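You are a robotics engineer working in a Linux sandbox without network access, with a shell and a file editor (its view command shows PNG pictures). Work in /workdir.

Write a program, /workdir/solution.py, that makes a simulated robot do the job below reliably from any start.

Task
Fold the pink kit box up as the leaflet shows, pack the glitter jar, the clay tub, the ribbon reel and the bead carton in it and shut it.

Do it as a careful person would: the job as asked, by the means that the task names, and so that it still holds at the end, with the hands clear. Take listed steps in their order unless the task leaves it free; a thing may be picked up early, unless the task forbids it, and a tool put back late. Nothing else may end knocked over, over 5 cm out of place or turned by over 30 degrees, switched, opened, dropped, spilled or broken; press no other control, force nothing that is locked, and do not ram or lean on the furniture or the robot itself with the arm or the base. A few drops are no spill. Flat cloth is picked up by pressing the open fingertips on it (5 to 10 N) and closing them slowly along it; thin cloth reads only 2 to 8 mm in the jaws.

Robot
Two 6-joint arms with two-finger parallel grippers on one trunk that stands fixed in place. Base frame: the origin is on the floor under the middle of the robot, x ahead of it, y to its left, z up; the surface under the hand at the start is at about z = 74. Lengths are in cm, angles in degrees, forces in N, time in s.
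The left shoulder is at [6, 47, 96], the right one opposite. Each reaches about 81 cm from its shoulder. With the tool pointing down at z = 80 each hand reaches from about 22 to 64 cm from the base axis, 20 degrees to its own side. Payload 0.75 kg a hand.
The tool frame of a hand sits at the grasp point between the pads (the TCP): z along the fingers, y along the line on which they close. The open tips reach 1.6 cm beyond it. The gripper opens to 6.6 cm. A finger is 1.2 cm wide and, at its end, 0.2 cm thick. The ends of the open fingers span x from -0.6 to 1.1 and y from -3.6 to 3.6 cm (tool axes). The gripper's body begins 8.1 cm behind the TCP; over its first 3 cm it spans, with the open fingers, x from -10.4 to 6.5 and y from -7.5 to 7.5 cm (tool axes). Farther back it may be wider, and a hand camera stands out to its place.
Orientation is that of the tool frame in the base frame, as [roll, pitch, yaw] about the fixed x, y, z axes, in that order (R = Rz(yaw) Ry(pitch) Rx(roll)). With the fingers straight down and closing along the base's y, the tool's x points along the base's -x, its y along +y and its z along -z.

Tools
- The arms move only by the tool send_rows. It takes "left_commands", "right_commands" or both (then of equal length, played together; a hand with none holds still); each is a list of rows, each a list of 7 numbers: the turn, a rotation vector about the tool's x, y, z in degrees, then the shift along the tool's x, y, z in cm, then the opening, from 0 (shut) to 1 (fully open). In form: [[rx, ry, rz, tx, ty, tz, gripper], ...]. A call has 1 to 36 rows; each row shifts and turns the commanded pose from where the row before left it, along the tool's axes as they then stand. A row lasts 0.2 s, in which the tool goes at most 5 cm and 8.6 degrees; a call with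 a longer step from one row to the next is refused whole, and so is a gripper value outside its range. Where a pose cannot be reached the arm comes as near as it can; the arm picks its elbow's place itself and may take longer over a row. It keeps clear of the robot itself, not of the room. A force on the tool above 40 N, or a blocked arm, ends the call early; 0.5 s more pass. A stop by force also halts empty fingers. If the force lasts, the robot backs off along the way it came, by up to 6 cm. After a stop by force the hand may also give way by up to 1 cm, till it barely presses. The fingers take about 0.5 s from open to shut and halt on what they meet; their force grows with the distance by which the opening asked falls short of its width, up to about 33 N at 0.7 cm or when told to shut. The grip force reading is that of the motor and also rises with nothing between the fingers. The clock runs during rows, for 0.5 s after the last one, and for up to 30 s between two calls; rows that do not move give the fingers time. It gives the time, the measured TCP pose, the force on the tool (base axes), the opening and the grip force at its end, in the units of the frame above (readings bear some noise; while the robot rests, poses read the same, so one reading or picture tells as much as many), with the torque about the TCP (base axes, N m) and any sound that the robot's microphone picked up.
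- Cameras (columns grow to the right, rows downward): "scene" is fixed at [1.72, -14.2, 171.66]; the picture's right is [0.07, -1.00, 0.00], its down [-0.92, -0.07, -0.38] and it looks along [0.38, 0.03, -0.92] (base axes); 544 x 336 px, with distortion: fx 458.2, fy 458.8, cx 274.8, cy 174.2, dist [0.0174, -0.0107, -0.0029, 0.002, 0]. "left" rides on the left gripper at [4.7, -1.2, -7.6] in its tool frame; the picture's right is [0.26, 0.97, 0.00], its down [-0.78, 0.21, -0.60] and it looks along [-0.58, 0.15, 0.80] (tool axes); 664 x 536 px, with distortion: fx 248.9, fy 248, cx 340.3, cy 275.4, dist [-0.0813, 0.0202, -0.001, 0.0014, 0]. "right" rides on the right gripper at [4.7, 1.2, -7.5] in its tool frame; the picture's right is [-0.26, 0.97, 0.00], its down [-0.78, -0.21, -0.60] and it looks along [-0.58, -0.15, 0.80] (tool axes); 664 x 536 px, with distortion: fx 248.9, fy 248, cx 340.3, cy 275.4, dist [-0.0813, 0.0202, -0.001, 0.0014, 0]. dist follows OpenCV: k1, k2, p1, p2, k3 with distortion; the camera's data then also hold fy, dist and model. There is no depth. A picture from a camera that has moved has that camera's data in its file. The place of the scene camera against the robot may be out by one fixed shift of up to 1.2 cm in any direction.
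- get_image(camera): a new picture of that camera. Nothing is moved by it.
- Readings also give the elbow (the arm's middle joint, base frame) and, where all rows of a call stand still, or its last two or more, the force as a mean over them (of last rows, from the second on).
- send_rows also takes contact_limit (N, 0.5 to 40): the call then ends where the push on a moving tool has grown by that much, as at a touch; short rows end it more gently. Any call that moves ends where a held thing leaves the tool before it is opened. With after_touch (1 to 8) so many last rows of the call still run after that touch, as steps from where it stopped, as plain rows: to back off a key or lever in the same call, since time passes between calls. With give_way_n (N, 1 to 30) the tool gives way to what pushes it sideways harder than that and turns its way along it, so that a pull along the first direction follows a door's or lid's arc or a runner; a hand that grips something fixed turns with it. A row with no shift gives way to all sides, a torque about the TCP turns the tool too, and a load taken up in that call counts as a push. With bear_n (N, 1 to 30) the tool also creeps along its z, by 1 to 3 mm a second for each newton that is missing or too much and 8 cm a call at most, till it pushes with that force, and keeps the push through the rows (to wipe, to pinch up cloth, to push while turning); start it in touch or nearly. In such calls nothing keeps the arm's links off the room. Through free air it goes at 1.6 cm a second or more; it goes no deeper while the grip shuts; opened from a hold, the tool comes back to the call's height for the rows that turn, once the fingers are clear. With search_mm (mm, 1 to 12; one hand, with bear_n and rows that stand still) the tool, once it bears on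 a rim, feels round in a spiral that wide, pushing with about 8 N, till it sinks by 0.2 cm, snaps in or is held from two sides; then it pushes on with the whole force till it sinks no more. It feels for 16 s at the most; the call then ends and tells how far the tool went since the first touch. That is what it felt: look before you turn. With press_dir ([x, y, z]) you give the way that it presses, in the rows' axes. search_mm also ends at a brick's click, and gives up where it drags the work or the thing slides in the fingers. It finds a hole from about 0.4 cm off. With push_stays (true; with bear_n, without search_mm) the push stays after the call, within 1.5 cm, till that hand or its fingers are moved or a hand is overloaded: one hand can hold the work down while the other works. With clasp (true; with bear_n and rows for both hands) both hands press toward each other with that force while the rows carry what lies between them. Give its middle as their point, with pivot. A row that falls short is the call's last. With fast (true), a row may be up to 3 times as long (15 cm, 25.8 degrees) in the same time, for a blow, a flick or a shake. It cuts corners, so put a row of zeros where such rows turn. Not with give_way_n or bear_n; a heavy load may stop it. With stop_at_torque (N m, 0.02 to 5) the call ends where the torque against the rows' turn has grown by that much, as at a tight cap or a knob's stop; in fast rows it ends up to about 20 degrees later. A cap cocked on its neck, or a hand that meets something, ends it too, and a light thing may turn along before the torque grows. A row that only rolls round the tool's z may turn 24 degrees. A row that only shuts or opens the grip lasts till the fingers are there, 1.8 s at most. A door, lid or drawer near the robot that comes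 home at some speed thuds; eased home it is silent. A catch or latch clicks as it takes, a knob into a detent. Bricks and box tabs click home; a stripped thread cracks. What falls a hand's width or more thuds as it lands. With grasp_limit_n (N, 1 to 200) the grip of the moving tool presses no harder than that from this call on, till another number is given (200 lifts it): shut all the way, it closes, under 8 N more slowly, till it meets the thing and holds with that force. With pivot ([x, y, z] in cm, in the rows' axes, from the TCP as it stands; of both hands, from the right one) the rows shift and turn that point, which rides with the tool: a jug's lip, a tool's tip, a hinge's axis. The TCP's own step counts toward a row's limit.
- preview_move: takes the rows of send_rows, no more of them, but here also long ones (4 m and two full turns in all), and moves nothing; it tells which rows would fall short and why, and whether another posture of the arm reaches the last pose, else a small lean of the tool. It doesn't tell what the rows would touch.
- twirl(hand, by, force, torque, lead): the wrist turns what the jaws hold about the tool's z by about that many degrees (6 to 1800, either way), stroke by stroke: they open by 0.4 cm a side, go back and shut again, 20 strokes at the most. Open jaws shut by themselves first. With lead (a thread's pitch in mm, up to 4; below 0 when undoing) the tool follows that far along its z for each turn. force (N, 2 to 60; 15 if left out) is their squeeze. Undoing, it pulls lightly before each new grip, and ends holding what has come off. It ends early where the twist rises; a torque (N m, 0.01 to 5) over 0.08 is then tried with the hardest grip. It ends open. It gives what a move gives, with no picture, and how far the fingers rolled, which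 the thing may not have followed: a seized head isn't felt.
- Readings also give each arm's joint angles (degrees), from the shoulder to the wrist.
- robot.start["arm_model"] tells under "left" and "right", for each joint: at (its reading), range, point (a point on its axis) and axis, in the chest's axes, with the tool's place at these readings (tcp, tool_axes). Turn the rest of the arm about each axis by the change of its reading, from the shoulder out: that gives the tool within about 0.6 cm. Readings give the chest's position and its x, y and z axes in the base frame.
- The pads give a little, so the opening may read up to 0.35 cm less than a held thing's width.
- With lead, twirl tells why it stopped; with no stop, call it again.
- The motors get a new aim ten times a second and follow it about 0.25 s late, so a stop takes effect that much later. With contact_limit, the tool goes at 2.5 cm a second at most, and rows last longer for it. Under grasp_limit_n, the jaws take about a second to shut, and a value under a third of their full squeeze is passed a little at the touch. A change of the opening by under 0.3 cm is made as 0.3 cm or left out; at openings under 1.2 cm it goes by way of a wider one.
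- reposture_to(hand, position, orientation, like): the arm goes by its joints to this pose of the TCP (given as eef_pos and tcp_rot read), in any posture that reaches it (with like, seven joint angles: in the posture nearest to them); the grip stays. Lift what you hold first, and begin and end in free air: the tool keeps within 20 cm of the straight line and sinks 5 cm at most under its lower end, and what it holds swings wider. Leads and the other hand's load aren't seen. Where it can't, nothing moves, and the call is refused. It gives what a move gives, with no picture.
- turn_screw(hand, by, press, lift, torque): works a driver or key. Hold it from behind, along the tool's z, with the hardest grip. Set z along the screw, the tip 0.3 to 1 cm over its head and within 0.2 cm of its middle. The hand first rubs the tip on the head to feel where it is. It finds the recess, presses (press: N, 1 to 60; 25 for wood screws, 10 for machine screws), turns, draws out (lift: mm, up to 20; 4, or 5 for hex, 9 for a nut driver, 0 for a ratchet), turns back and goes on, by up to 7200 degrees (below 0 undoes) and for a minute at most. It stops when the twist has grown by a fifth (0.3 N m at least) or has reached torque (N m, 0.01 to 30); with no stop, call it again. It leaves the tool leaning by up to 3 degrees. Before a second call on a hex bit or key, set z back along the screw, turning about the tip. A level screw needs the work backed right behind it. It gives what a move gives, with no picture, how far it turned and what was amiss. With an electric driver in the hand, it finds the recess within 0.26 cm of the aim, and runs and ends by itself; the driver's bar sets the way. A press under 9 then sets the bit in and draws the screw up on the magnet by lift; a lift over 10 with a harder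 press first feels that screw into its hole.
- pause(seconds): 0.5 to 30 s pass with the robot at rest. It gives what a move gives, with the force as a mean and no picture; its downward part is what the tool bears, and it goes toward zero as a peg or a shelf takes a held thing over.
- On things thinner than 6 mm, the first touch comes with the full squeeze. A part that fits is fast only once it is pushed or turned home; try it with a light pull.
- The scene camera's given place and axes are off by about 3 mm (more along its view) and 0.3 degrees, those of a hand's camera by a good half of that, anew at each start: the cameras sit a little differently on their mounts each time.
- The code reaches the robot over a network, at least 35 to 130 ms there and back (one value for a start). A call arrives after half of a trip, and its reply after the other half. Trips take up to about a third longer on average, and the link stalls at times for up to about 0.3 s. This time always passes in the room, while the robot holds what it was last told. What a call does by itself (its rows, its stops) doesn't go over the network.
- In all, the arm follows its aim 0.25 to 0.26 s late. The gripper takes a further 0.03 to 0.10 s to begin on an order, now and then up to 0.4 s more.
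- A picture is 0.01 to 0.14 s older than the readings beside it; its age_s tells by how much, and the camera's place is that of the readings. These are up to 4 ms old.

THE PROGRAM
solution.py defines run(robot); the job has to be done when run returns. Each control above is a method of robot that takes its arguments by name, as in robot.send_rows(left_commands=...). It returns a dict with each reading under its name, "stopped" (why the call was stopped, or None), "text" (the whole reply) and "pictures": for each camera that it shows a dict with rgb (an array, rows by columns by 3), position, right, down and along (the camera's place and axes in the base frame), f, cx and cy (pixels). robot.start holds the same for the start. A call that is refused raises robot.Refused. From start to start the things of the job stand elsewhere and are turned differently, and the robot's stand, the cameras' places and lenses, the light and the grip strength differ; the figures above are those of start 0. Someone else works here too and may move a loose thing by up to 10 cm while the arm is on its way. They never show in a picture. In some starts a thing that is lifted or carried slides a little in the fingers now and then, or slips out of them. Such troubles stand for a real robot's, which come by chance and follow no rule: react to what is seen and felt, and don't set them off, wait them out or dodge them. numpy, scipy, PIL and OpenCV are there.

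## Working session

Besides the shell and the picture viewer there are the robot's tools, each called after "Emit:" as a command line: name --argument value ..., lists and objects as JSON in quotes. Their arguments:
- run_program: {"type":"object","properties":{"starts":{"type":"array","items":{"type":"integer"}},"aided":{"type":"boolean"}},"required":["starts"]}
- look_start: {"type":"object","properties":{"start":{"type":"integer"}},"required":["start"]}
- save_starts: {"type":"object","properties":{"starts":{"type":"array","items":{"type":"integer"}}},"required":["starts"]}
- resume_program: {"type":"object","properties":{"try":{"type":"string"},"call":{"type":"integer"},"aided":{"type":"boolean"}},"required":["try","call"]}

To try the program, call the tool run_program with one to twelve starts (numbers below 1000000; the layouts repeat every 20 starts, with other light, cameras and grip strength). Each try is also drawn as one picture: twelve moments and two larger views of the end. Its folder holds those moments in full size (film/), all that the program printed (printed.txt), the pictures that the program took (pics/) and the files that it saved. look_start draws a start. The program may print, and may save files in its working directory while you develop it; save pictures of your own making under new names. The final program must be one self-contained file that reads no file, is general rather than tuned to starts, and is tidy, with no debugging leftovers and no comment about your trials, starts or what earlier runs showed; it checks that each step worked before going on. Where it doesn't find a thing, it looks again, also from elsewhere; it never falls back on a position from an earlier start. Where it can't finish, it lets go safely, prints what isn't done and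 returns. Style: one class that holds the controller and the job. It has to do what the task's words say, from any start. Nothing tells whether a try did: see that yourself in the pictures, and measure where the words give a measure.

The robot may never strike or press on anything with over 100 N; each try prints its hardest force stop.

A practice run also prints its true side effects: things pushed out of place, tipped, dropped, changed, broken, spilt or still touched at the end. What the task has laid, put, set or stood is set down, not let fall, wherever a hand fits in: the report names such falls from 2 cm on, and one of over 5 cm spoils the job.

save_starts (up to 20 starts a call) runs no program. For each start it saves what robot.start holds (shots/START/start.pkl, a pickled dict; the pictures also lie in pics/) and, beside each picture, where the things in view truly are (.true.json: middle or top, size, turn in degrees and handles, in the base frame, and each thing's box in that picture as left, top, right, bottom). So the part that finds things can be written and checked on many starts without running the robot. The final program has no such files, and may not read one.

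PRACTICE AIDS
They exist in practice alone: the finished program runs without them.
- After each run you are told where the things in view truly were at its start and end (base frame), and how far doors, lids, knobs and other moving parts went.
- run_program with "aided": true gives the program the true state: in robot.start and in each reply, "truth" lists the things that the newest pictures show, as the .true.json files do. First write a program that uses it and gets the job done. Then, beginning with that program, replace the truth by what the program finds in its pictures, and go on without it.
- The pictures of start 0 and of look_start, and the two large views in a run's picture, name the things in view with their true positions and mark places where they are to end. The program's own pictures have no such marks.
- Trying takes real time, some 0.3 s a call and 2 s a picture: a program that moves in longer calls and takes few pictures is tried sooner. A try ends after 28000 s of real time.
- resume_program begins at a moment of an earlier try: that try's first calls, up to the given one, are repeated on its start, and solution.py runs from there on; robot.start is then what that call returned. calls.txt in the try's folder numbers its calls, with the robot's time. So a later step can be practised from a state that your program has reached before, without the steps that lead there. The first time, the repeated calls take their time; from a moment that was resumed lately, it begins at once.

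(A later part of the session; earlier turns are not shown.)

```bash
cd /workdir && cat new/c_see.py
```

```text
    # ---------------------------------------------------------------- the box as a chain of panels

    def hangs_on(self, panel, crease):
        return panel == crease or panel != "base" and self.hangs_on(CREASES[panel][0], crease)

    def frame(self, panel, angles=None):
        """Rotation and shift that take a panel from the flat blank to where it is."""
        if panel == "base":
            return self.axes, self.origin
        parent, point, out, _ = CREASES[panel]
        rot, shift = self.frame(parent, angles)
        angle = (angles or {}).get(panel, self.angle[panel])
        point, step = vec(*point, 0), turn(vec(out[1], -out[0], 0) * angle)
        return rot @ step, shift + rot @ (point - step @ point)

    def spot(self, panel, x, y, z=0.0, angles=None):
        rot, shift = self.frame(panel, angles)
        return rot @ vec(x, y, z) + shift

    def crease(self, panel, along=0.0):
        """A point of a panel's crease, the way the flat panel points, and the way it folds."""
        parent, point, out, _ = CREASES[panel]
        rot, shift = self.frame(parent)
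        point = vec(*point, 0) + along * vec(abs(out[1]), abs(out[0]), 0)
        return rot @ point + shift, rot @ vec(*out, 0), rot[:, 2]

    def card(self, panels=PANELS, angles=None, edges=False):
        """Points spread over some panels, or along their edges."""
        frames = [self.frame(panel, angles) for panel in panels]
        return np.vstack([(RIMS[panel][0][::3] if edges else FACES[panel]) @ rot.T + shift
                          for panel, (rot, shift) in zip(panels, frames)])

    def where(self):
        return vec(*self.origin[:2], turn_of(self.axes)[2])

    def put(self, place):
        """Take the box to stand at (x, y, yaw)."""
        self.origin, self.axes = vec(place[0], place[1], TABLE + HALF), turn([0, 0, place[2]])

    def depth(self, eye, ways):
        """How far along each ray the nearest card lies."""
        nearest = np.full(len(ways), np.inf)
        for number, panel in enumerate(PANELS, 1):
            rot, shift = self.frame(panel)
            start, way = (eye - shift) @ rot, ways @ rot
            reach = (np.sign(start[2]) * HALF - start[2]) / (way[:, 2] + 1e-12)
            hit = (reach > 0) & (reach < nearest) & (panel_at(start + reach[:, None] * way) == number)
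            nearest[hit] = reach[hit]
        return nearest

    # ---------------------------------------------------------------- pictures

    def camera_pose(self, view, offset=None, mount=None):
        """The true place and axes of a hand's camera when it took a picture."""
        hand = view["camera"]
        mount = self.mount[hand] if mount is None else mount
        pos, rot = self.forward(hand, view["joints"] + (self.offset[hand] if offset is None else offset))
        return pos + rot @ (view["seat"][0] + mount[:3]), rot @ turn(mount[3:]) @ view["seat"][1]

    def view_of(self, camera, picture):
        """A picture, white balanced, with its maps of pink card and its camera's pose."""
        rgb = cv2.GaussianBlur(picture["rgb"].astype(np.float32), (0, 0), 0.7) + 1
        if camera not in self.white:
            pixels = rgb[::4, ::4].reshape(-1, 3)
            pixels = pixels[(pixels[:, 1] > 70) & (pixels.max(1) < 245)]
            tints = pixels / pixels[:, 1:2]
            white = np.median(tints, 0)
            for _ in range(4):
                off = np.linalg.norm(tints - white, axis=1)
                white = np.median(tints[off <= np.quantile(off, 0.4)], 0)
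            self.white[camera] = white.astype(np.float32)
        rgb = rgb / self.white[camera]
        red, green, blue = rgb.transpose(2, 0, 1)
        pink = red - green - 0.8 * np.maximum(green - blue, 0) - np.maximum(blue - red, 0)
        light = rgb.mean(2)
        lit = light > 62
        view = dict(camera=camera, rgb=rgb, pink=pink, light=light,
                    vote=np.where(pink > tinge(light), 1.0, -1.0 * lit),
                    pos=np.array(picture["position"], float),
                    rot=nearest_rotation(np.c_[picture["right"], picture["down"], picture["along"]]),
                    focal=vec(picture["f"], picture.get("fy", picture["f"])), middle=vec(picture["cx"], picture["cy"]),
                    dist=np.array(picture.get("dist", np.zeros(5)), float))
        if camera in HANDS:
            pos, rot = self.read_pose(camera)
            view.update(joints=self.motor[camera], seat=((view["pos"] - pos) @ rot, rot.T @ view["rot"]))
            self.seat[camera] = view["seat"]
            view["pos"], view["rot"] = self.camera_pose(view)
        return view

    def snap(self, camera):
        return self.view_of(camera, self.robot.get_image(camera=camera)["pictures"][camera])

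    # ---------------------------------------------------------------- finding and following the box

    def search(self, views, reach, swing):
        """Shift and turn the box to where most of it falls on pink."""
        for step in (1.5, 0.5):
            points = self.card()[::2] - self.origin
            shifts, yaws = np.arange(-reach, reach + 0.01, step), np.arange(-swing, swing + 0.01, step * 3)
            shifts = np.array(list(product(shifts, shifts, [0])))
            scores = np.array([sum(sample(view["vote"], project(view, points @ turn(UP * yaw).T + self.origin + shifts[:, None]), 0)
                                   .sum(1) for view in views) for yaw in yaws])
            scores = scores - 0.2 * np.linalg.norm(shifts, axis=1) - 0.05 * abs(yaws)[:, None]
            k, i = np.unravel_index(scores.argmax(), scores.shape)
            self.put(self.where() + (*shifts[i, :2], yaws[k]))
            reach, swing = 1.5, 4.5

    def scan(self, views, panel, low, high):
        """Set a crease to the angle at which the box covers the most pink and its edges lie on seen ones."""
        angles, expected = np.arange(low, high + 0.1, 3.0), self.angle[panel]
        scores, own = -0.15 * abs(angles - expected), self.carries[list(CREASES).index(panel)]
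        for view in views:
            pixels = np.argwhere(view["vote"][::5, ::5] != 0)[:, ::-1] * 5
            ways, votes = rays(view, pixels), view["vote"][pixels[:, 1], pixels[:, 0]]
            near = np.linalg.norm(np.cross(unit(ways), self.crease(panel)[0] - view["pos"]), axis=1) < 27
            for k, self.angle[panel] in enumerate(angles):
                _, panels, _, miss = self.edges(view, 3)
                scores[k] += 0.5 * votes[near][np.isfinite(self.depth(view["pos"], ways[near]))].sum()
                scores[k] += np.nan_to_num(np.maximum(1.2 - abs(miss[own[panels]]) / 3, 0), nan=-0.3).sum()
        self.angle[panel] = angles[scores.argmax()]

    def edges(self, view, reach):
        """Edges of the card that a view should show: points, panels, normals per pixel, and the pixels by which they miss."""
        parts = []
        for number, panel in enumerate(PANELS):
            rot, shift = self.frame(panel)
            points, ways, cut = RIMS[panel]
            facing = np.sign((view["pos"] - shift) @ rot[:, 2])
            parts.append(((points + UP * facing * HALF) @ rot.T + shift, ways @ rot.T, np.cross(UP, ways) @ rot.T,
                          np.outer(cut, -2 * HALF * facing * rot[:, 2]), np.full(len(cut), number)))
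        points, ways, outward, thickness, panels = (np.concatenate(part) for part in zip(*parts))
        sight = points - view["pos"]
        pixel = np.linalg.norm(sight, axis=1, keepdims=True) / view["focal"][0]
        normal = unit(np.cross(ways, sight))
        normal *= np.sign((normal * outward).sum(1, keepdims=True))
        hidden = self.depth(view["pos"], sight - 0.1 * outward) < 1 - 0.5 / np.linalg.norm(sight, axis=1)
        inside, outside = (self.depth(view["pos"], sight + normal * pixel * k) for k in (-3, 3.5))
        strip = (thickness * normal).sum(1) / pixel[:, 0] > 1.5
        keep = ~hidden & np.isfinite(inside) & (np.isinf(outside) | strip & (outside > 1))
        points, panels, normal, pixel, open_ = points[keep], panels[keep], normal[keep], pixel[keep], np.isinf(outside[keep])
        steps = np.arange(-reach - 5, reach + 5.01, 0.5)
        line = project(view, points[:, None] + (normal * pixel)[:, None] * steps[:, None])
        pink, light = sample(view["pink"], line), sample(view["light"], line)
        lit = np.fmax(light[:, 16:-4], light[:, 20:]) > 62
        fall = np.nan_to_num((pink[:, 8:-12] - pink[:, 12:-8]) / np.clip(light[:, 6:-14], 80, 130)) * lit
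        card = pink > tinge(light)
        fall *= card[:, 6:-14] & ~(card[:, 16:-4] & open_[:, None])
        best = np.clip((fall * (1 - 0.3 * abs(steps[10:-10]) / reach)).argmax(1), 1, fall.shape[1] - 2)
        before, peak, after = (fall[np.arange(len(best)), best + k] for k in (-1, 0, 1))
        miss = steps[10:-10][best] + 0.25 * (before - after) / np.minimum(before - 2 * peak + after, -1e-6)
        miss[(peak < 0.09) | (peak < before) | (peak < after)] = np.nan
        shown = lit[:, lit.shape[1] // 2] & (light[:, light.shape[1] // 2 - 6] > 45)
        keep = shown | np.isfinite(miss)
        return points[keep], panels[keep], (normal / pixel)[keep], miss[keep]

    def fit(self, views, shift, hinges, wobble=(0.12, 0.25), reaches=(10, 6, 4, 3), without=()):
        """Adjust the box's place, its creases and the cameras to the edges seen; the numbers say how loose each is.

        Gives the share of the expected edges that match, their count, and the covariance of all that was adjusted.
        """
        count = len(CREASES)
        loose = np.r_[shift, shift, 3 * shift, [hinges.get(panel, 0.01) for panel in CREASES],
                      np.tile(np.repeat(wobble, 3), len(views))]
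        moved = np.zeros(len(loose))
        for reach in reaches:
            rows, misses = [], []
            for k, view in enumerate(views):
                points, panels, normals, miss = self.edges(view, reach)
                row = np.zeros((len(points), len(loose)))
                row[:, :2], row[:, 2] = normals[:, :2], np.radians(np.cross(points - self.origin, normals)[:, 2])
                for j, panel in enumerate(CREASES):
                    pivot, out, up = self.crease(panel)
                    row[:, 3 + j] = np.radians(np.cross(points - pivot, normals) @ np.cross(out, up)) * self.carries[j, panels]
                row[:, 3 + count + 6 * k:][:, :6] = -np.c_[normals, np.radians(np.cross(points - view["pos"], normals))]
                used = ~self.carries[[panel in without for panel in CREASES]].any(0)[panels]
                rows.append(row[used])
                misses.append(miss[used])
            rows, misses = np.vstack(rows), np.concatenate(misses)
            expected, found = len(misses), np.isfinite(misses)
            rows, misses, step = rows[found], misses[found], np.zeros(len(loose))
            for scale in (reach / 2, reach / 3, reach / 4, reach / 5):
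                weights = 1 / (1 + ((misses - rows @ step) / scale) ** 2) / (reach / 3) ** 2
                covariance = np.linalg.inv(rows.T * weights @ rows + np.diag(loose ** -2))
                step = covariance @ (rows.T @ (weights * misses) - moved / loose ** 2)
            moved += step
            self.put(self.where() + step[:3])
            for panel, change in zip(CREASES, step[3:]):
                self.angle[panel] += change
            for view, change in zip(views, step[3 + count:].reshape(-1, 6)):
                view["pos"], view["rot"] = view["pos"] + change[:3], turn(change[3:]) @ view["rot"]
        matched = (abs(misses - rows @ step) < 1.5).sum()
        return matched / max(expected, 1), matched, covariance

    # ---------------------------------------------------------------- calibration on the flat blank

    def sighting(self, view):
        """A hand camera's pose against the flat blank, with its weights; None if the picture does not tell."""
        place = self.where()
        self.search([view], 4.5, 9)
        share, count, covariance = self.fit([view], 1e-3, {}, (3, 5), (16, 10, 6, 4, 3, 3))
        spread = 4 * covariance[-6:, -6:] + np.diag(np.repeat([0.05, 0.12], 3) ** 2)
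        view.update(against=((view["pos"] - self.origin) @ self.axes, self.axes.T @ view["rot"]),
                    weights=np.linalg.cholesky(np.linalg.inv(spread)).T)
        self.put(place)
        return view if share > 0.6 and count > 90 else None

    def adjust(self, views):
        """Find the joint offsets, the cameras' seats and the blank's place that agree with the sightings; gives their misfits."""
        def misfits(x):
            self.put(x[:3])
            rows = []
            for view in views:
                own = x[3:].reshape(2, 12)[HANDS.index(view["camera"])]
                pos, rot = self.camera_pose(view, own[:6], own[6:])
                rows.append(view["weights"] @ np.r_[self.origin + self.axes @ view["against"][0] - pos,
                                                    turn_of(self.axes @ view["against"][1] @ rot.T)])
            return np.array(rows)

        loose = np.tile(np.repeat([1.5, 1.5, 0.1, 0.15], 3), 2)
        first = np.r_[self.where(), *(np.r_[self.offset[hand], self.mount[hand]] for hand in HANDS)]
        best = least_squares(lambda x: np.r_[misfits(x).ravel(), x[3:] / loose], first, loss="soft_l1", f_scale=2.0).x
        for hand, own in zip(HANDS, best[3:].reshape(2, 12)):
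            self.offset[hand], self.mount[hand] = own[:6], own[6:]
            self.aim[hand] = self.pose(hand)
        return np.sqrt((misfits(best) ** 2).mean(1))

    def calibration_poses(self, hand):
        """Poses that show the blank to a hand's camera, with the joints as different as may be."""
        side, choices = (-1 if hand == "left" else 1), []
        for aside, ahead, roll in product((0, 20, 40), (-15, 0, 15), range(-120, 121, 40)):
            target = self.spot("base", 0, 2 if hand == "left" else -6)
            pose = self.eye(hand, target, 24 + aside / 8, (side * aside, ahead, 0), roll)
            q = self.posture(hand, *pose[:2])
            if q is not None and self.ease(hand, [pose], q) > 6 and self.room([pose]) > 4:
                choices.append((q, pose))
        chosen = [min(choices, key=lambda c: abs(c[0] - self.motor[hand]).max())]
        while len(chosen) < 7:
            chosen.append(max(choices, key=lambda c: min(np.linalg.norm((c[0] - q) * (1, 1, 1, 1, 1, 0.5)) for q, _ in chosen)))
        return [pose for _, pose in sorted(chosen, key=lambda c: c[0][5])]

    def calibrate(self):
        """Find the blank, learn from it where the hands truly are, and find what stands around it."""
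        views = {camera: self.view_of(camera, picture) for camera, picture in self.robot.start["pictures"].items()}
        self.put((38, -16, 0))
        self.search([views["right"], views["scene"]], 16.5, 58.5)
        self.find_leaflet([views["right"], views["scene"]])
        for _ in range(3):
            seen = []
            for hand in HANDS[::-1]:
                self.park(HANDS[hand == "left"])
                for pose in self.calibration_poses(hand):
                    self.travel(hand, *pose)
                    seen += filter(None, [self.sighting(self.snap(hand))])
            misfits = self.adjust(seen) if seen else []
            seen = [view for view, misfit in zip(seen, misfits) if misfit < 2.5]
            if all(sum(view["camera"] == hand for view in seen) >= 5 for hand in HANDS):
                break
            self.park("left")
            self.search([self.snap("right"), self.snap("scene")], 16.5, 58.5)
        else:
            raise Unfinished("the flat box could not be made out")
        self.adjust(seen)
        self.nearest = min(self.origin[0], max(self.origin[0] - 11, STAND[0] + 11))
        self.park("left")
        for view in seen + [views["right"], views["left"]]:
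            view["pos"], view["rot"] = self.camera_pose(view)
        self.find_leaflet(seen + [views["right"]])
        self.find_board(seen + [views["right"], views["left"]])
        self.find_goods()
        self.survey()

    # ---------------------------------------------------------------- what stands around the box

    def find_leaflet(self, views):
        """The leaflet's foot is the straight step from grey table to white paper beyond the box."""
        lines = np.array(list(product(self.origin[0] + np.arange(12, 36, 0.5), np.arange(-0.3, 0.31, 0.03))))
        along = np.arange(-14, 14.1, 1.0)
        points = np.stack(np.broadcast_arrays(lines[:, :1] + lines[:, 1:] * along, self.origin[1] + along, TABLE), -1)
        score = 0
        for view in views:
            light = np.where(view["vote"] < 0, view["light"], np.nan)
            near, far = (sample(light, project(view, points + (k, 0, 0))) for k in (-0.7, 0.7))
            score = score + np.nan_to_num(np.clip(far / near - 1, -0.1, 0.2) * (near > 75)).sum(1)
        x, slope = lines[np.argmax(score)]
        self.leaflet = vec(x, self.origin[1], TABLE), unit(unit([-1, slope, 0]) + 0.45 * UP)

    def find_board(self, views):
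        """The goods' board is the patch that most views show as wood."""
        xs, ys = np.meshgrid(np.arange(12, 62, 0.4), np.arange(-15, 42, 0.4))
        points, votes = np.stack([xs, ys, np.full_like(xs, BOARD)], -1), 0
        for view in views:
            hue, saturation, _ = cv2.cvtColor(view["rgb"], cv2.COLOR_RGB2HSV).transpose(2, 0, 1)
            wood = (abs(hue - 36) < 14) & (saturation > 0.2)
            votes = votes + sample((view["light"] > 62) * (1.0 * wood - (saturation < 0.15)), project(view, points), 0)
        patch = cv2.morphologyEx((votes > 0.4).astype(np.uint8), cv2.MORPH_OPEN, np.ones((3, 3), np.uint8))
        count, labels, stats, _ = cv2.connectedComponentsWithStats(patch)
        if count < 2:
            raise Unfinished("the board with the goods was not found")
        patch = points[labels == 1 + stats[1:, cv2.CC_STAT_AREA].argmax()]
        self.board = cv2.boxPoints(cv2.minAreaRect(patch[:, :2].astype(np.float32)))

    def level_at(self, point):
        """The height of what a thing stands on there."""
        if cv2.pointPolygonTest(self.board, tuple(map(float, point[:2])), False) > 0:
            return BOARD
        return TABLE + 2 * HALF * (panel_at((point - self.origin) @ self.axes) == 1)

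    def spot_good(self, view, name):
        """Where a view shows one of the goods: the middle of its foot and its yaw, or None."""
        length, width, height, own_hue, least, _ = GOODS[name]
        hue, saturation, value = cv2.cvtColor(view["rgb"], cv2.COLOR_RGB2HSV).transpose(2, 0, 1)
        mask = ((abs(hue - own_hue) < 18) & (saturation > least) & (value > 70)).astype(np.uint8)
        mask = cv2.morphologyEx(cv2.morphologyEx(mask, cv2.MORPH_OPEN, np.ones((2, 2), np.uint8)), cv2.MORPH_CLOSE, np.ones((5, 5), np.uint8))
        best = (1.0, None)
        for contour in cv2.findContours(mask, cv2.RETR_EXTERNAL, cv2.CHAIN_APPROX_NONE)[0]:
            pixels = cv2.convexHull(contour).reshape(-1, 2)
            level = self.level_at(on_level(view, pixels, BOARD + height).mean(0))
            points = on_level(view, pixels, level + height)
            # The far rim of the top bounds the patch, whether or not the thing's side has the same colour.
            away = unit((points.mean(0) - view["pos"]) * (1, 1, 0))
            slant = np.linalg.norm((points.mean(0) - view["pos"])[:2]) / (view["pos"][2] - level - height)
            middle, size, yaw = cv2.minAreaRect(points[:, :2].astype(np.float32))
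            yaw += 90 * (size[1] > size[0])
            reach = length / 2 if length == width else abs(away @ turn(UP * yaw)) @ (length / 2, width / 2, 0)
            foot = vec(*middle, level)
            foot += away * np.clip((points @ away).max() - reach - foot @ away, 0, slant * height / 2)
            misfit = max(length - max(size), width - min(size), max(size) - length - slant * height, min(size) - width - slant * height)
            on_table = foot[0] > STAND[0] - 4 and (foot - self.leaflet[0]) @ self.leaflet[1] > 0 and -45 < foot[1] < 50
            if on_table and misfit < best[0]:
                best = misfit, (foot, yaw)
        return best[1]

    def find_goods(self, names=tuple(GOODS)):
        """Look for goods: over the board, then over the box and around both."""
        board, missing = vec(*self.board.mean(0), BOARD), set(names)
        for target, distance, lean in ((board, 28, 0), (self.origin, 30, 10), (board, 28, 25), (board + (0, 10, 0), 36, 0),
                                       ((board + self.origin) / 2 + (8, 0, 0), 36, 0), ((board + self.origin) / 2 - (8, 0, 0), 36, 0)):
            self.hover("left", target, distance, lean)
            view = self.snap("left")
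            for name in list(missing):
                found = self.spot_good(view, name)
                if found:
                    self.goods[name] = found
                    missing.remove(name)
            if not missing:
                self.obstacles = self.things_around()
                return
        raise Unfinished("not found: " + ", ".join(sorted(missing)))

    def things_around(self, without=None):
        """Points on the rims of the board and the goods."""
        points = [vec(*a + s * (b - a), BOARD) for a, b in zip(self.board, np.roll(self.board, 1, 0)) for s in np.arange(0, 1, 0.06)]
        for name, (foot, yaw) in self.goods.items():
            length, width, height = GOODS[name][:3]
            for way in map(cs, range(0, 360, 15 if length != width else 30)):
                way = way if length == width else way / abs(way).max()
                points += [foot + turn(UP * yaw) @ vec(*way * (length / 2, width / 2), height)] * (name != without)
        return np.array(points)

    # ---------------------------------------------------------------- looking

    def eye(self, hand, target, distance, lean=(0, 0, 0), roll=0):
        """The pose from which a hand's camera has a point in clear view."""
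        rot = turn(lean) @ DOWN @ turn(UP * roll)
        return target - rot @ (self.seat[hand][0] + distance * GAZE), rot, SPAN

    def hover(self, hand, target, distance, lean=0):
        """Bring a hand's camera over a point, leaning toward its own side no more than it has to."""
        side, things = (-1 if hand == "left" else 1), np.vstack([self.obstacles, self.card(edges=True)]) + 2 * UP
        self.travel(hand, *self.best_path(hand, lambda o: [self.eye(hand, target, distance + o[0], (side * o[1], 8, 0))],
                                          product((0, 5, 10), range(lean, 50, 8)), things=things)[0])

    def park(self, hand):
        """Send a hand to its own side, from where it still sees the box."""
        side = -1 if hand == "left" else 1
        pos, rot = vec(29, self.origin[1] - side * 33, 99 + side * 4), turn([side * 25, 0, 0]) @ DOWN
        if np.linalg.norm(self.aim[hand][0] - pos) > 4 or np.linalg.norm(turn_of(self.aim[hand][1].T @ rot)) > 5:
            self.travel(hand, pos, rot, SPAN)

    def look(self, loose=None, hands=HANDS):
        """Bring the box's place and creases up to date; loose gives the range of those that may have changed much."""
        loose, views = loose or {}, [self.snap(hand) for hand in hands]
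        place, angles, best = self.where(), self.angle, (0, 0)
        hinges = {panel: 8 if panel in loose else 1.5 for panel in CREASES if panel in loose or angles[panel] > 3}
        for reach in (0, 3, 12):
            self.put(place)
            self.angle, fresh = dict(angles), [dict(view) for view in views]
            if reach:
                self.search(fresh, reach, 4.5 * reach)
            self.fit(fresh, 1.5, {}, reaches=(14, 8), without=loose)
            for panel, (low, high) in loose.items():
                self.scan(fresh, panel, low, high)
            share, count, _ = self.fit(fresh, 1.0, hinges, reaches=(7, 5, 3, 3))
            best = max(best, (count, share, self.where(), self.angle), key=lambda entry: entry[0])
            if share > 0.72 and count > 100:
                break
        self.match = best[:2]
        good = best[0] > 60 and best[1] > 0.5
        self.put(best[2] if good else place)
        self.angle = best[3] if good else angles
        return good

    def survey(self, loose=None, hands=HANDS):
        """Look at the box from above with the right hand, and from elsewhere if that does not tell."""
        if "left" in hands:
            self.park("left")
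        middle = self.card().mean(0)
        for by, distance, lean in ((0, 28, 0), (0, 38, 16), (8, 38, 0), (-8, 38, 0)):
            self.hover("right", middle + (by, 0, 0), distance, lean)
            if self.look(loose, hands):
                return
        raise Unfinished("the box could not be made out")
```

```bash
cd /workdir && cat new/d_steps.py new/e_run.py new/z_dev.py dry.py
```

```text
    # ---------------------------------------------------------------- putting the box where the hands can work on it

    def clearance(self):
        """How far the box is from all that it must not touch."""
        points = self.card(edges=True)
        apart = np.maximum(points[:, None] - self.obstacles, (-np.inf, -np.inf, 0))
        return min(np.linalg.norm(apart, axis=2).min() - 1.0, ((points - self.leaflet[0]) @ self.leaflet[1]).min() - 1.2,
                   np.maximum(points[:, 0] - STAND[0] - 1, TABLE + 2 - points[:, 2]).min())

    def place_for(self, plan, usual):
        """The place nearest to a usual one at which a plan has slack; None if the box is best left where it is."""
        here, best, hopeless = self.where(), (-np.inf, None), []
        grid = np.array(list(product(np.arange(np.ceil(self.nearest), 48, 1.5), np.arange(-29, 0, 1.5), range(-42, 43, 6))))
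        weights, tried = vec(1, 1, 0.2), 0
        for place in [None, *grid[np.argsort(np.linalg.norm((grid - usual) * weights, axis=1))]]:
            if place is not None and any(np.linalg.norm((place - other) * weights) < reach for other, reach in hopeless):
                continue
            self.put(here if place is None else place)
            self.slack, tried = min(AMPLE, self.clearance() + 1), tried + 0.02
            if place is not None and self.slack < 1:
                continue
            try:
                plan()
            except Unfinished:
                self.slack = min(self.slack, -1)
            merit, tried = self.slack + (0.45 if place is None else -tried / 200), tried + 1
            best = max(best, (merit, place), key=lambda entry: entry[0])
            hopeless.append((here if place is None else place, np.clip(2.5 - 2 * self.slack, 1.6, 3.5)))
            if merit > 0.9 or tried > 60:
                break
        self.put(here)
        return best[1]

    def arrange(self, plan, usual):
        """Move the box till a plan fits, and give that plan."""
        for _ in range(3):
            place = self.place_for(plan, usual)
            if place is None or np.linalg.norm((place - self.where()) * (1, 1, 0.2)) < 0.8:
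                break
            self.slide_box(place)
            self.survey()
        return plan()

    def along_route(self, place, pose):
        """The poses that go with the box on its way to a place, round the board if that is in the way."""
        here = self.where()

        def route(detour, measure):
            results = []
            for s in np.linspace(0, 1, 7):
                self.put(here + s * (place - here) - (0, detour * np.sin(np.pi * s), 0))
                results.append(measure())
            self.put(here)
            return results

        return route(max((0, 2, 4), key=lambda detour: min(0, *route(detour, self.clearance)[1:-1]) - 0.01 * detour), pose)

    def slide_box(self, place):
        """Slide the box by its front wall or, before it has one, with two finger ends pressed on its base."""
        if self.locked():
            hand, make = "left", lambda o: self.along_route(place, lambda: self.front_hold(*o))
            path = self.best_path(hand, make, HOLDS)
            self.take_hold(path[0])
        else:
            def fingers(flip, y):
                return self.spot("base", 0, y, HALF + TIP), tool_axes(-UP, self.axes[:, 0] * flip), 6.0, -12 * UP

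            hand, make = "right", lambda o: self.along_route(place, lambda: fingers(*o))
            path = self.best_path(hand, make, product((1, -1), (-3, -1)))
            pos, rot, opening, _ = path[0]
            self.approach(hand, [(pos + 4 * UP, rot, opening), (pos + 0.6 * UP, rot, opening), path[0]])
        self.play({hand: path[1:]}, step=1, swing=3)
        self.put(place)
        self.move(hand, opening=max(3.0, self.grip[hand]))
        self.shift(hand, 5 * UP)

    def plan_pin(self, hand, tips, force, others, leans=(20, 30, 40)):
        """Stops that end with a hand's shut fingers pressing on one of some points, out of the other hand's way."""
        def make(option):
            lean, tip, swivel, roll = option
            away = turn(UP * swivel * (1 if hand == "left" else -1)) @ unit((self.model[hand]["point"][1] - tips[tip]) * (1, 1, 0))
            rot = tool_axes(-UP * cs(lean)[0] - away * cs(lean)[1], away) @ turn(UP * roll)
            pos = tips[tip] - rot[:, 2] * TIP + UP * (0.6 * abs(rot[2, 0]) + 0.2 * abs(rot[2, 1]))
            return [(pos + 5 * UP, rot, 0.0), (pos + 0.6 * UP, rot, 0.0), (pos, rot, 0.0, -force * UP)]

        return self.best_path(hand, make, product(leans, range(len(tips)), (0, -30, -60), range(0, 360, 45)), others)

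    def unpin(self, hand):
        self.shift(hand, -6 * self.aim[hand][1][:, 2] + 3 * UP)

    def repeat(self, task, done, act, loose, tries):
        """Do a step and look at what came of it, till it is done."""
        trouble = "it did not take"
        for attempt in range(tries):
            if done():
                return
            try:
                act(attempt)
            except Unfinished as reason:
                trouble = reason
                for hand in HANDS:
                    self.let_go(hand)
            self.survey(loose)
        if not done():
            raise Unfinished(f"could not {task}: {trouble}")

    # ---------------------------------------------------------------- the sides

    def astride(self, panel, along, flip):
        """Poses across a crease, by the end of the inner finger: outward and up from the crease, leaning inward."""
        point, out, up = self.crease(panel, along)

        def at(x, z, lean, width, opening=None, press=0):
            rot = turn(np.cross(out, up) * lean) @ tool_axes(-up, out * flip)
            pos = point + out * x + up * z + rot @ vec(0, flip * width / 2, -TIP)
            return pos, rot, width if opening is None else opening, -up * press

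        return at

    def prise(self, panel, attempt):
        """Get a first side off the table: one finger sinks into the slit beside its back ear, so the hand can roll it up."""
        hand, along, tilt = "right", (-8.8, -9.6)[attempt // 3 % 2], (0, 0.8, -0.8, 0, 1.6, -1.6)[attempt % 6]

        def plan():
            return self.choose(hand, lambda f: [self.astride(panel, along, f)(*s) for s in ((-0.65, 3, -7, 5.9), (0.3, 0, 44, 4))], (1, -1))

        flip = self.arrange(plan, (35, -14, 0))
        at, (point, out, _) = self.astride(panel, along, flip), self.crease(panel, along)

        def outer(x, z, lean, width, opening=None, press=0, inward=0):
            pos, rot, opening, push = at(*vec(x, z) - width * cs(lean + tilt), lean + tilt, width, opening, press)
            return pos, rot, opening, push - out * inward

        def edge():
            pos, rot = self.pose(hand)
            return (pos + rot @ vec(0, flip * self.width(hand) / 2, TIP) - point) @ out

        self.approach(hand, [outer(4.95, 3, -3, 5.6)[:3], outer(4.95, 0.4, -3, 5.6)[:3]])
        self.move(hand, *outer(4.95, -HALF, -2.6, 5.6, press=8))
        self.move(hand, *outer(edge(), -HALF, -3, 4.9, 4.3, press=8), grasp_limit_n=5)
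        self.move(hand, *outer(edge(), -HALF, -7, self.width(hand), press=5, inward=1.5))
        self.move(hand, *outer(edge(), -HALF, -7, 4.08, press=5, inward=1.5), grasp_limit_n=22)
        self.move(hand, *outer(edge(), -HALF, 0.7, 4.08, press=12, inward=2), swing=3)
        self.move(hand, *outer(edge(), -HALF, 0.7, 3.9, 3.1, press=12))
        if self.width(hand) < 3.6:
            raise Unfinished("the finger did not find the slit")
        slit = edge() - 4.0

        def rolled(angle, opening=3.1, press=10, lift=0):
            return at(slit + 0.3 * cs(angle)[1], lift - HALF + 0.3 * cs(angle)[1], angle, 4.0, opening, press)

        self.play({hand: [rolled(angle) for angle in (11, 22, 33, 44)]}, swing=3)
        self.wait(5)
        self.move(hand, *rolled(20, press=2))
        self.play({hand: [rolled(20, 5.0, 0, 0.2), rolled(20, 5.0, 0, 1), rolled(8, 5.0, 0, 4)]})
        self.angle[panel] = 18.0

    def stroke(self, panel):
        """Bend a raised side farther: one finger holds the base down while the other draws the side's edge over."""
        hand, length, first = "right", CREASES[panel][3], self.angle[panel]

        def edge(angle):
            return length * cs(angle) + HALF * cs(angle - 90)

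        inner, hook = vec(-min(6.05 - edge(first)[0], 4.0), HALF), edge(first)[1] + HALF
        bends, lean, unhooked = [], -3.0, None
        for angle in np.arange(first, 142, 6.0):
            reach = edge(angle) - inner
            if unhooked is None and angle - lean > 58:
                unhooked = angle, lean
            if unhooked is None:
                lean = np.degrees(np.arctan2(reach[1], reach[0]) - np.arcsin(min(1, hook / np.linalg.norm(reach))))
            else:
                lean = np.interp(angle, [unhooked[0], max(unhooked[0] + 1, 115)], [unhooked[1], 32])
            if lean > 38 or angle > 112 and inner[0] > -3:
                break
            if angle - 90 < lean - 4.5:
                width = reach @ cs(lean) - 0.08 * reach @ cs(lean + 90)
            else:
                width = (HALF - inner @ cs(angle - 90)) / (cs(lean) @ cs(angle - 90))
            bends.append((*inner, lean, width, width - np.interp(angle, [20, 60], [0.5, 0.15]), 16))
        above = inner[0], 5.5, -3, SPAN

        def plan():
            return self.choose(hand, lambda f: [self.astride(panel, 0, f)(*s) for s in [above, (*inner, -3, SPAN)] + bends[::3] + bends[-1:]], (1, -1))

        flip = self.arrange(plan, (35, -14, 0) if panel == "side+" else (39, -14, -10))
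        at = self.astride(panel, 0, flip)
        self.approach(hand, [at(*above)[:3], at(inner[0], 0.7, -3, SPAN)[:3], at(*inner, -3, SPAN, press=16)])
        path = [at(*bend) for bend in bends]
        self.move(hand, *path[0], step=0.1, grasp_limit_n=12)
        self.play({hand: path[1:]})
        self.wait(6)
        back = [(pos, rot, opening + 0.3, 0.6 * push) for pos, rot, opening, push in path[::-1][:int(0.6 * len(path)):2]]
        self.play({hand: back + [at(*inner, 10, 6.5, press=3), at(inner[0], 1, 8, 6.5), at(inner[0], 5.5, 3, 6.5)]})
        self.angle[panel] = 0.63 * (first + 6 * len(bends) - 22)

    def hoist(self, panel, tips, top, usual):
        """Start a flat panel's crease: the left hand pins the panel, and the right turns the box up by its far side."""
        def make(option):
            lean, flip = option
            point, out, up = self.crease(panel)
            point, axis, (rot, _) = point - HALF * UP, np.cross(up, out), self.frame("side+")
            grip = tool_axes(turn(rot[:, 2] * lean) @ -rot[:, 0], rot[:, 2] * flip)
            pos = self.spot("side+", 10.76, -4) - grip[:, 2] * TIP
            return [(pos + 4 * rot[:, 0], grip, 3.0), (pos, grip, 3.0)] + [
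                (point + turn(axis * a) @ (pos - point), turn(axis * a) @ grip, 0.0) for a in np.linspace(0, top, 7)]

        def plan():
            path = self.best_path("right", make, product((-15, -30), (1, -1)))
            return path, self.plan_pin("left", [self.spot(panel, *tip, HALF) for tip in tips], 14, path[1::3] + path[-1:])

        path, pin = self.arrange(plan, usual)
        self.park("right")
        self.approach("left", pin)
        self.approach("right", path[:2])
        self.clamp("right", 25, 0.08, 0.6)
        self.play({"right": path[3:]}, swing=5)
        self.wait(5)
        self.play({"right": path[-2:4:-1]}, swing=5)
        self.unpin("left")
        self.play({"right": path[4:1:-1]}, swing=5)
        self.move("right", opening=2.5)
        self.move("right", *path[0][:2])
        self.angle[panel] = 23.0

    def raise_side(self, panel):
        def act(attempt):
            if self.angle[panel] > 9:
                self.stroke(panel)
            elif panel == "side-":
                self.hoist(panel, [(-9.9, 4.5)], 45, (39.5, -14, -10))
            else:
                self.prise(panel, attempt)

        self.repeat("raise a side", lambda: self.angle[panel] > 77, act, {panel: (0, 96)}, 18)

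    # ---------------------------------------------------------------- the ears and the front wall

    def fold_ear(self, panel):
        """Take an ear by its faces and roll it in, far enough that it springs back to square."""
        side, sign = "side" + panel[-1], 1 if panel[-1] == "+" else -1
        y = 11.65 if "front" in panel else -11.25

        def at(flip, angle, opening, lift=0):
            rot, _ = self.frame(panel, {panel: angle, side: max(self.angle[side], 85)})
            grip = tool_axes(-sign * rot[:, 0], rot[:, 2] * flip)
            return self.spot(panel, sign * (11.4 + lift), y, 0, {panel: angle}) - grip[:, 2] * TIP, grip, opening

        def make(flip):
            first = self.angle[panel]
            return [at(flip, first, 2.6, 4), at(flip, first, 2.6)] + [at(flip, a, 0.0) for a in np.linspace(first, 148, 11)]

        def plan():
            flip = self.choose("right", make, (1, -1))
            tips = [self.spot("inner", x * sign, 16, HALF) for x in (-6, 0, 6)]
            return flip, self.plan_pin("left", tips, 10, make(flip)[::2], (10, 20, 30))

        def act(_):
            flip, pin = self.arrange(plan, (34, -12, -36) if panel == "front ear-" else (36, -15, -6))
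            path = make(flip)
            self.park("right")
            self.approach("left", pin)
            self.approach("right", path[:2])
            self.clamp("right", 15, 0.08, 0.6)
            self.play({"right": path[3:]}, swing=8)
            self.wait(7)
            self.play({"right": [at(flip, a, 0.0) for a in (134, 120, 105, 90)]}, swing=8)
            self.move("right", opening=2.0)
            self.move("right", *at(flip, 90, 2.0, 4))
            self.unpin("left")
            self.angle[panel] = 88.0

        self.repeat("fold an ear in", lambda: self.angle[panel] > 68, act, {panel: (0, 102)}, 4)

    def locked(self):
        return self.angle["front"] > 80 and self.angle["top"] + self.angle["inner"] > 160

    def work(self):
        for panel in ("side+", "side-"):
            self.raise_side(panel)
        for panel in ("back ear-", "back ear+", "front ear+", "front ear-"):
            self.fold_ear(panel)


def run(robot):
    job = Job(robot)
    job.calibrate()
    job.work()


import pickle, os, copy, glob, time, traceback
np.set_printoptions(precision=2,suppress=True,linewidth=200)
LOG=open('log.txt','w',buffering=1)
def say(*a): print(*a,file=LOG)
NAMES={'left side':'side+','right side':'side-','left front ear':'front ear+','right front ear':'front ear-','left back ear':'back ear+','right back ear':'back ear-','front wall':'front','wall top':'top','inner wall':'inner','back wall':'back','lid':'lid','left lid wing':'wing+','right lid wing':'wing-','lid flap':'flap'}
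SHORT={'side+':'S+','side-':'S-','front ear+':'F+','front ear-':'F-','back ear+':'B+','back ear-':'B-','front':'FW','top':'WT','inner':'IW','back':'BW','lid':'LID','wing+':'W+','wing-':'W-','flap':'FL'}
class Proxy:
    def __init__(s,robot): s.r=robot; s.start=robot.start; s.Refused=robot.Refused; s.n=0; s.T={}; s.fresh=set(); s.job=None; s.shown={}; s.see(robot.start)
    def see(s,r):
        if 'truth' not in r: return
        s.fresh=set()
        for t in r['truth']:
            n=t['name'].replace('pink kit box ',''); n=NAMES.get(n,n); s.T[n]=t; s.fresh.add(n)
    def box(s):
        b=s.T.get('pink kit box'); return vec(*b['centre'][:2],(b['yaw']+360)%360-180) if b else np.zeros(3)
    def changes(s):
        now={SHORT[n]:round(t['now']) for n,t in s.T.items() if 'now' in t}; now['box']=tuple(np.round(s.box(),1).tolist()); now['tilt']=s.T.get('pink kit box',{}).get('tilt',0)
        for n in GOODS:
            if n in s.T: now[n.split()[1]]=tuple(s.T[n]['centre'])+(s.T[n]['tilt'],)
        out=[f'{k}={v}'.replace(' ','') for k,v in now.items() if v!=s.shown.get(k,0 if k in SHORT.values() or k=='tilt' else None)]; s.shown=now; return ' '.join(out)
    def send_rows(s,**k):
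        r=s.r.send_rows(**k); s.n+=1; s.see(r); s.last=[h for h in HANDS if h+'_commands' in k]; return r
    def pause(s,**k):
        r=s.r.pause(**k); s.n+=1; s.see(r); say(f'#{s.n} pause',s.changes()); return r
    def get_image(s,**k):
        r=s.r.get_image(**k); s.n+=1; s.see(r); return r
class Dev(Job):
    def __init__(s,robot):
        s.states={}; s.looks=[]; super().__init__(robot)
    def play(s,paths,**k):
        n=s.robot.n
        try: super().play(paths,**k)
        except Unfinished as e: say('!!',e); raise
        finally:
          L=s.reading; f=sys._getframe(1)
          while f.f_code.co_name in('move','shift','play'): f=f.f_back
          extra=[l for l in L['text'].split('\n') if 'heard' in l]
          for h in paths if s.robot.n>n else []:
            p,R=s.pose(h); a=s.aim[h]
            say(f'#{s.robot.n} {f.f_code.co_name}',h[0],np.round(p,1),'e',p-a[0],np.round(turn_of(R@a[1].T),1),'F',np.round(L[h+'_contact_force']).astype(int),'w',L[h+'_width'],L[h+'_finger_force'],*extra,'|',s.robot.changes())
    def snap(s,c):
        r=s.robot.get_image(camera=c); p=r['pictures'][c]; s.pics.append((s.robot.n,c,{k:v for k,v in p.items() if k!='rgb'},{k:v for k,v in s.reading.items() if k not in('pictures','truth')})); return s.view_of(c,p)
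    pics=[]
    def state(s): return copy.deepcopy({k:v for k,v in s.__dict__.items() if k not in('robot','reading','states','looks')})
    def look(s,loose=None,hands=HANDS):
        st=s.state(); s.pics=[]; t=time.process_time(); ok=super().look(loose,hands); P=s.robot; s.looks.append((P.n,st,loose,s.pics,copy.deepcopy(P.T),set(P.fresh))); s.pics=[]
        tr=lambda n:(f"/{P.T[n]['now']:.0f}"+'?'*(n not in P.fresh)) if n in P.T else ''
        say(f'#{P.n} LOOK','' if ok else 'BAD','%d %.2f'%s.match,np.round(s.where(),1),'err',np.round(s.where()-P.box(),1),*[f'{SHORT[n]}={a:.0f}{tr(n)}' for n,a in s.angle.items() if n in(loose or {}) or n in P.T and abs(a-P.T[n]['now'])>4],'t=%.0f'%s.reading['clock'])
        return ok
    def survey(s,*a,**k):
        super().survey(*a,**k); s.keep()
    def keep(s): s.states[s.robot.n]=s.state(),{k:v for k,v in s.robot.__dict__.items() if k in('n','T','shown')}
    def place_for(s,plan,usual):
        t=time.process_time(); p=super().place_for(plan,usual)
        t=time.process_time()-t
        if p is not None or t>5 or s.slack<.5:
            here=s.where(); s.put(here if p is None else p); s.why=[]
            try: plan()
            except Unfinished: pass
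            say('PLACE',plan.__qualname__.split('.')[1],p,'clear %.1f'%s.clearance(),*s.why,'%.0fs'%t); s.put(here); s.why=None
        return p
    why=None
    def choose(s,h,make,options,others=(),things=None):
        if s.why is None: return super().choose(h,make,options,others,things)
        try: o=super().choose(h,make,options,others,things)
        except Unfinished: s.why.append(h[0]+':none'); raise
        st=make(o); H=[hull(*x[:3]) for x in st]; P=np.vstack(H)
        T=dict(ease=s.ease(h,st,s.posture(h,*st[0][:2]))/3,stand=np.maximum(P[:,0]-STAND[0],P[:,2]-STAND[1]).min()-1.2,leaf=((P-s.leaflet[0])@s.leaflet[1]).min(),goods=min(gap(s.obstacles if things is None else things,*x[:3]) for x in st)-.3,all=s.room(st,others,things)+.01)
        k=min(T,key=T.get); s.why.append(f'{h[0]}:{o} {k} {T[k]:.1f}'.replace(', ',',')); return o
    def let_go(s,h):
        if h=='left': say('TROUBLE',repr(sys.exc_info()[1]))
        super().let_go(h)
    def adjust(s,v):
        m=super().adjust(v); say('CAL',len(v),np.round(m,1)); return m
    def calibrate(s):
        super().calibrate(); P=s.robot
        say('CAL',s.offset,'leaflet',s.leaflet[0],'board',s.board.mean(0),P.T.get('kit goods board',{}).get('centre'),*[np.round(f[:2]-P.T[n]['centre'][:2],1) for n,(f,y) in s.goods.items() if n in P.T])
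import sys
FROM=None
def exp(c): c.work()
def run(robot):
    P=Proxy(robot)
    if FROM:
        st,ps=pickle.load(open(glob.glob(f'/workdir/runs/{FROM[0]}*/states.pkl')[0],'rb'))[FROM[1]]
        c=Dev.__new__(Dev); c.__dict__.update(st); P.__dict__.update(ps); c.robot=P; c.states={}; c.looks=[]; c.reading=robot.start
        if 'left_width' in robot.start: c.take(robot.start)
    else: c=Dev(P)
    try:
        if not FROM: c.calibrate()
        exp(c); say('DONE')
    except Unfinished as e: say('UNFINISHED',e)
    except Exception: say('CRASH',traceback.format_exc())
    finally: pickle.dump(c.states,open('states.pkl','wb')); pickle.dump(c.looks,open('looks.pkl','wb'))
# kinematic dry run: perfect belief, no pictures
import pickle,sys,os,time,numpy as np
from scipy.spatial.transform import Rotation as Rot
sys.path.insert(0,'/workdir'); import tr
src=open('/workdir/solution.py').read()
for st in map(int,sys.argv[1:]):
    os.chdir('/workdir'); start=pickle.load(open(f'shots/{st}/start.pkl','rb')); T=tr.things(st)
    os.makedirs(f'/tmp/dry/{st}',exist_ok=True); os.chdir(f'/tmp/dry/{st}'); G={}; exec(compile(src,'/workdir/solution.py','exec'),G); vec=G['vec']
    class R:
        Refused=Exception
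        def __init__(s):
            s.start=start; s.r=dict(start); s.J=G['Job'](s); s.q=dict(s.J.motor); s.r['stopped']=None; s.r['text']=''
        def send_rows(s,**k):
            s.r=dict(s.r); n=0
            for h in ('left','right'):
                if h+'_commands' not in k: continue
                p=np.array(s.r[h+'_eef_pos'],float); M=G['from_rpy'](s.r[h+'_tcp_rot']); n=len(k[h+'_commands'])
                for row in k[h+'_commands']:
                    p=p+M@np.array(row[3:6]); M=M@G['turn'](row[:3]); s.q[h]=s.J.inverse(h,p,M,s.q[h])[0]
                s.r[h+'_eef_pos']=p; s.r[h+'_tcp_rot']=Rot.from_matrix(M).as_euler('xyz',degrees=True); s.r[h+'_width']=3.86 if abs(row[6]*6.6-3.1)<1e-6 else row[6]*6.6
                s.r[h+'_joint angles']=np.insert(s.q[h],2,0)
            s.r['clock']+=n*.2+.5
            return s.r
        def pause(s,seconds): return s.r
    D=G['Dev']; b=T['pink kit box']
    def cal(s):
        for h in G['HANDS']: s.lag[h]*=0
        V={c:s.view_of(c,p) for c,p in start['pictures'].items()}; s.put((*b['centre'][:2],(b['yaw']+360)%360-180))
        s.fit([V['right']],1e-3,{},(3,5),(30,24,16,10,6,4,3,3)); s.find_leaflet([V['right']])
        s.goods={n:(vec(*T[n]['centre'][:2],74.9),T[n]['yaw']) for n in G['GOODS']}
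        c=np.mean([f for f,y in s.goods.values()],0); s.board=G['cv2'].boxPoints((tuple(c[:2]),(17,20),T['clay tub']['yaw'])); s.obstacles=s.things_around()
        s.nearest=min(s.origin[0],max(s.origin[0]-11,29)); G['say']('CAL',s.where(),s.leaflet)
        for h in ('right','left'):
            s.park(G['HANDS'][h=='left'])
            for p in s.calibration_poses(h): s.travel(h,*p)
        s.survey()
    D.calibrate=cal; D.look=lambda s,*a,**k:True; D.clamp=lambda s,h,*a:s.move(h,opening=0); D.snap=lambda s,c:None; D.spot_good=lambda s,v,n:s.goods[n]
    t=time.time(); G['run'](R()); G['LOG'].close()
    print('==',st,'%.0fs'%(time.time()-t)); os.system("grep -v '^#' log.txt | uniq | cut -c1-150 | head -${N:-14}")
```

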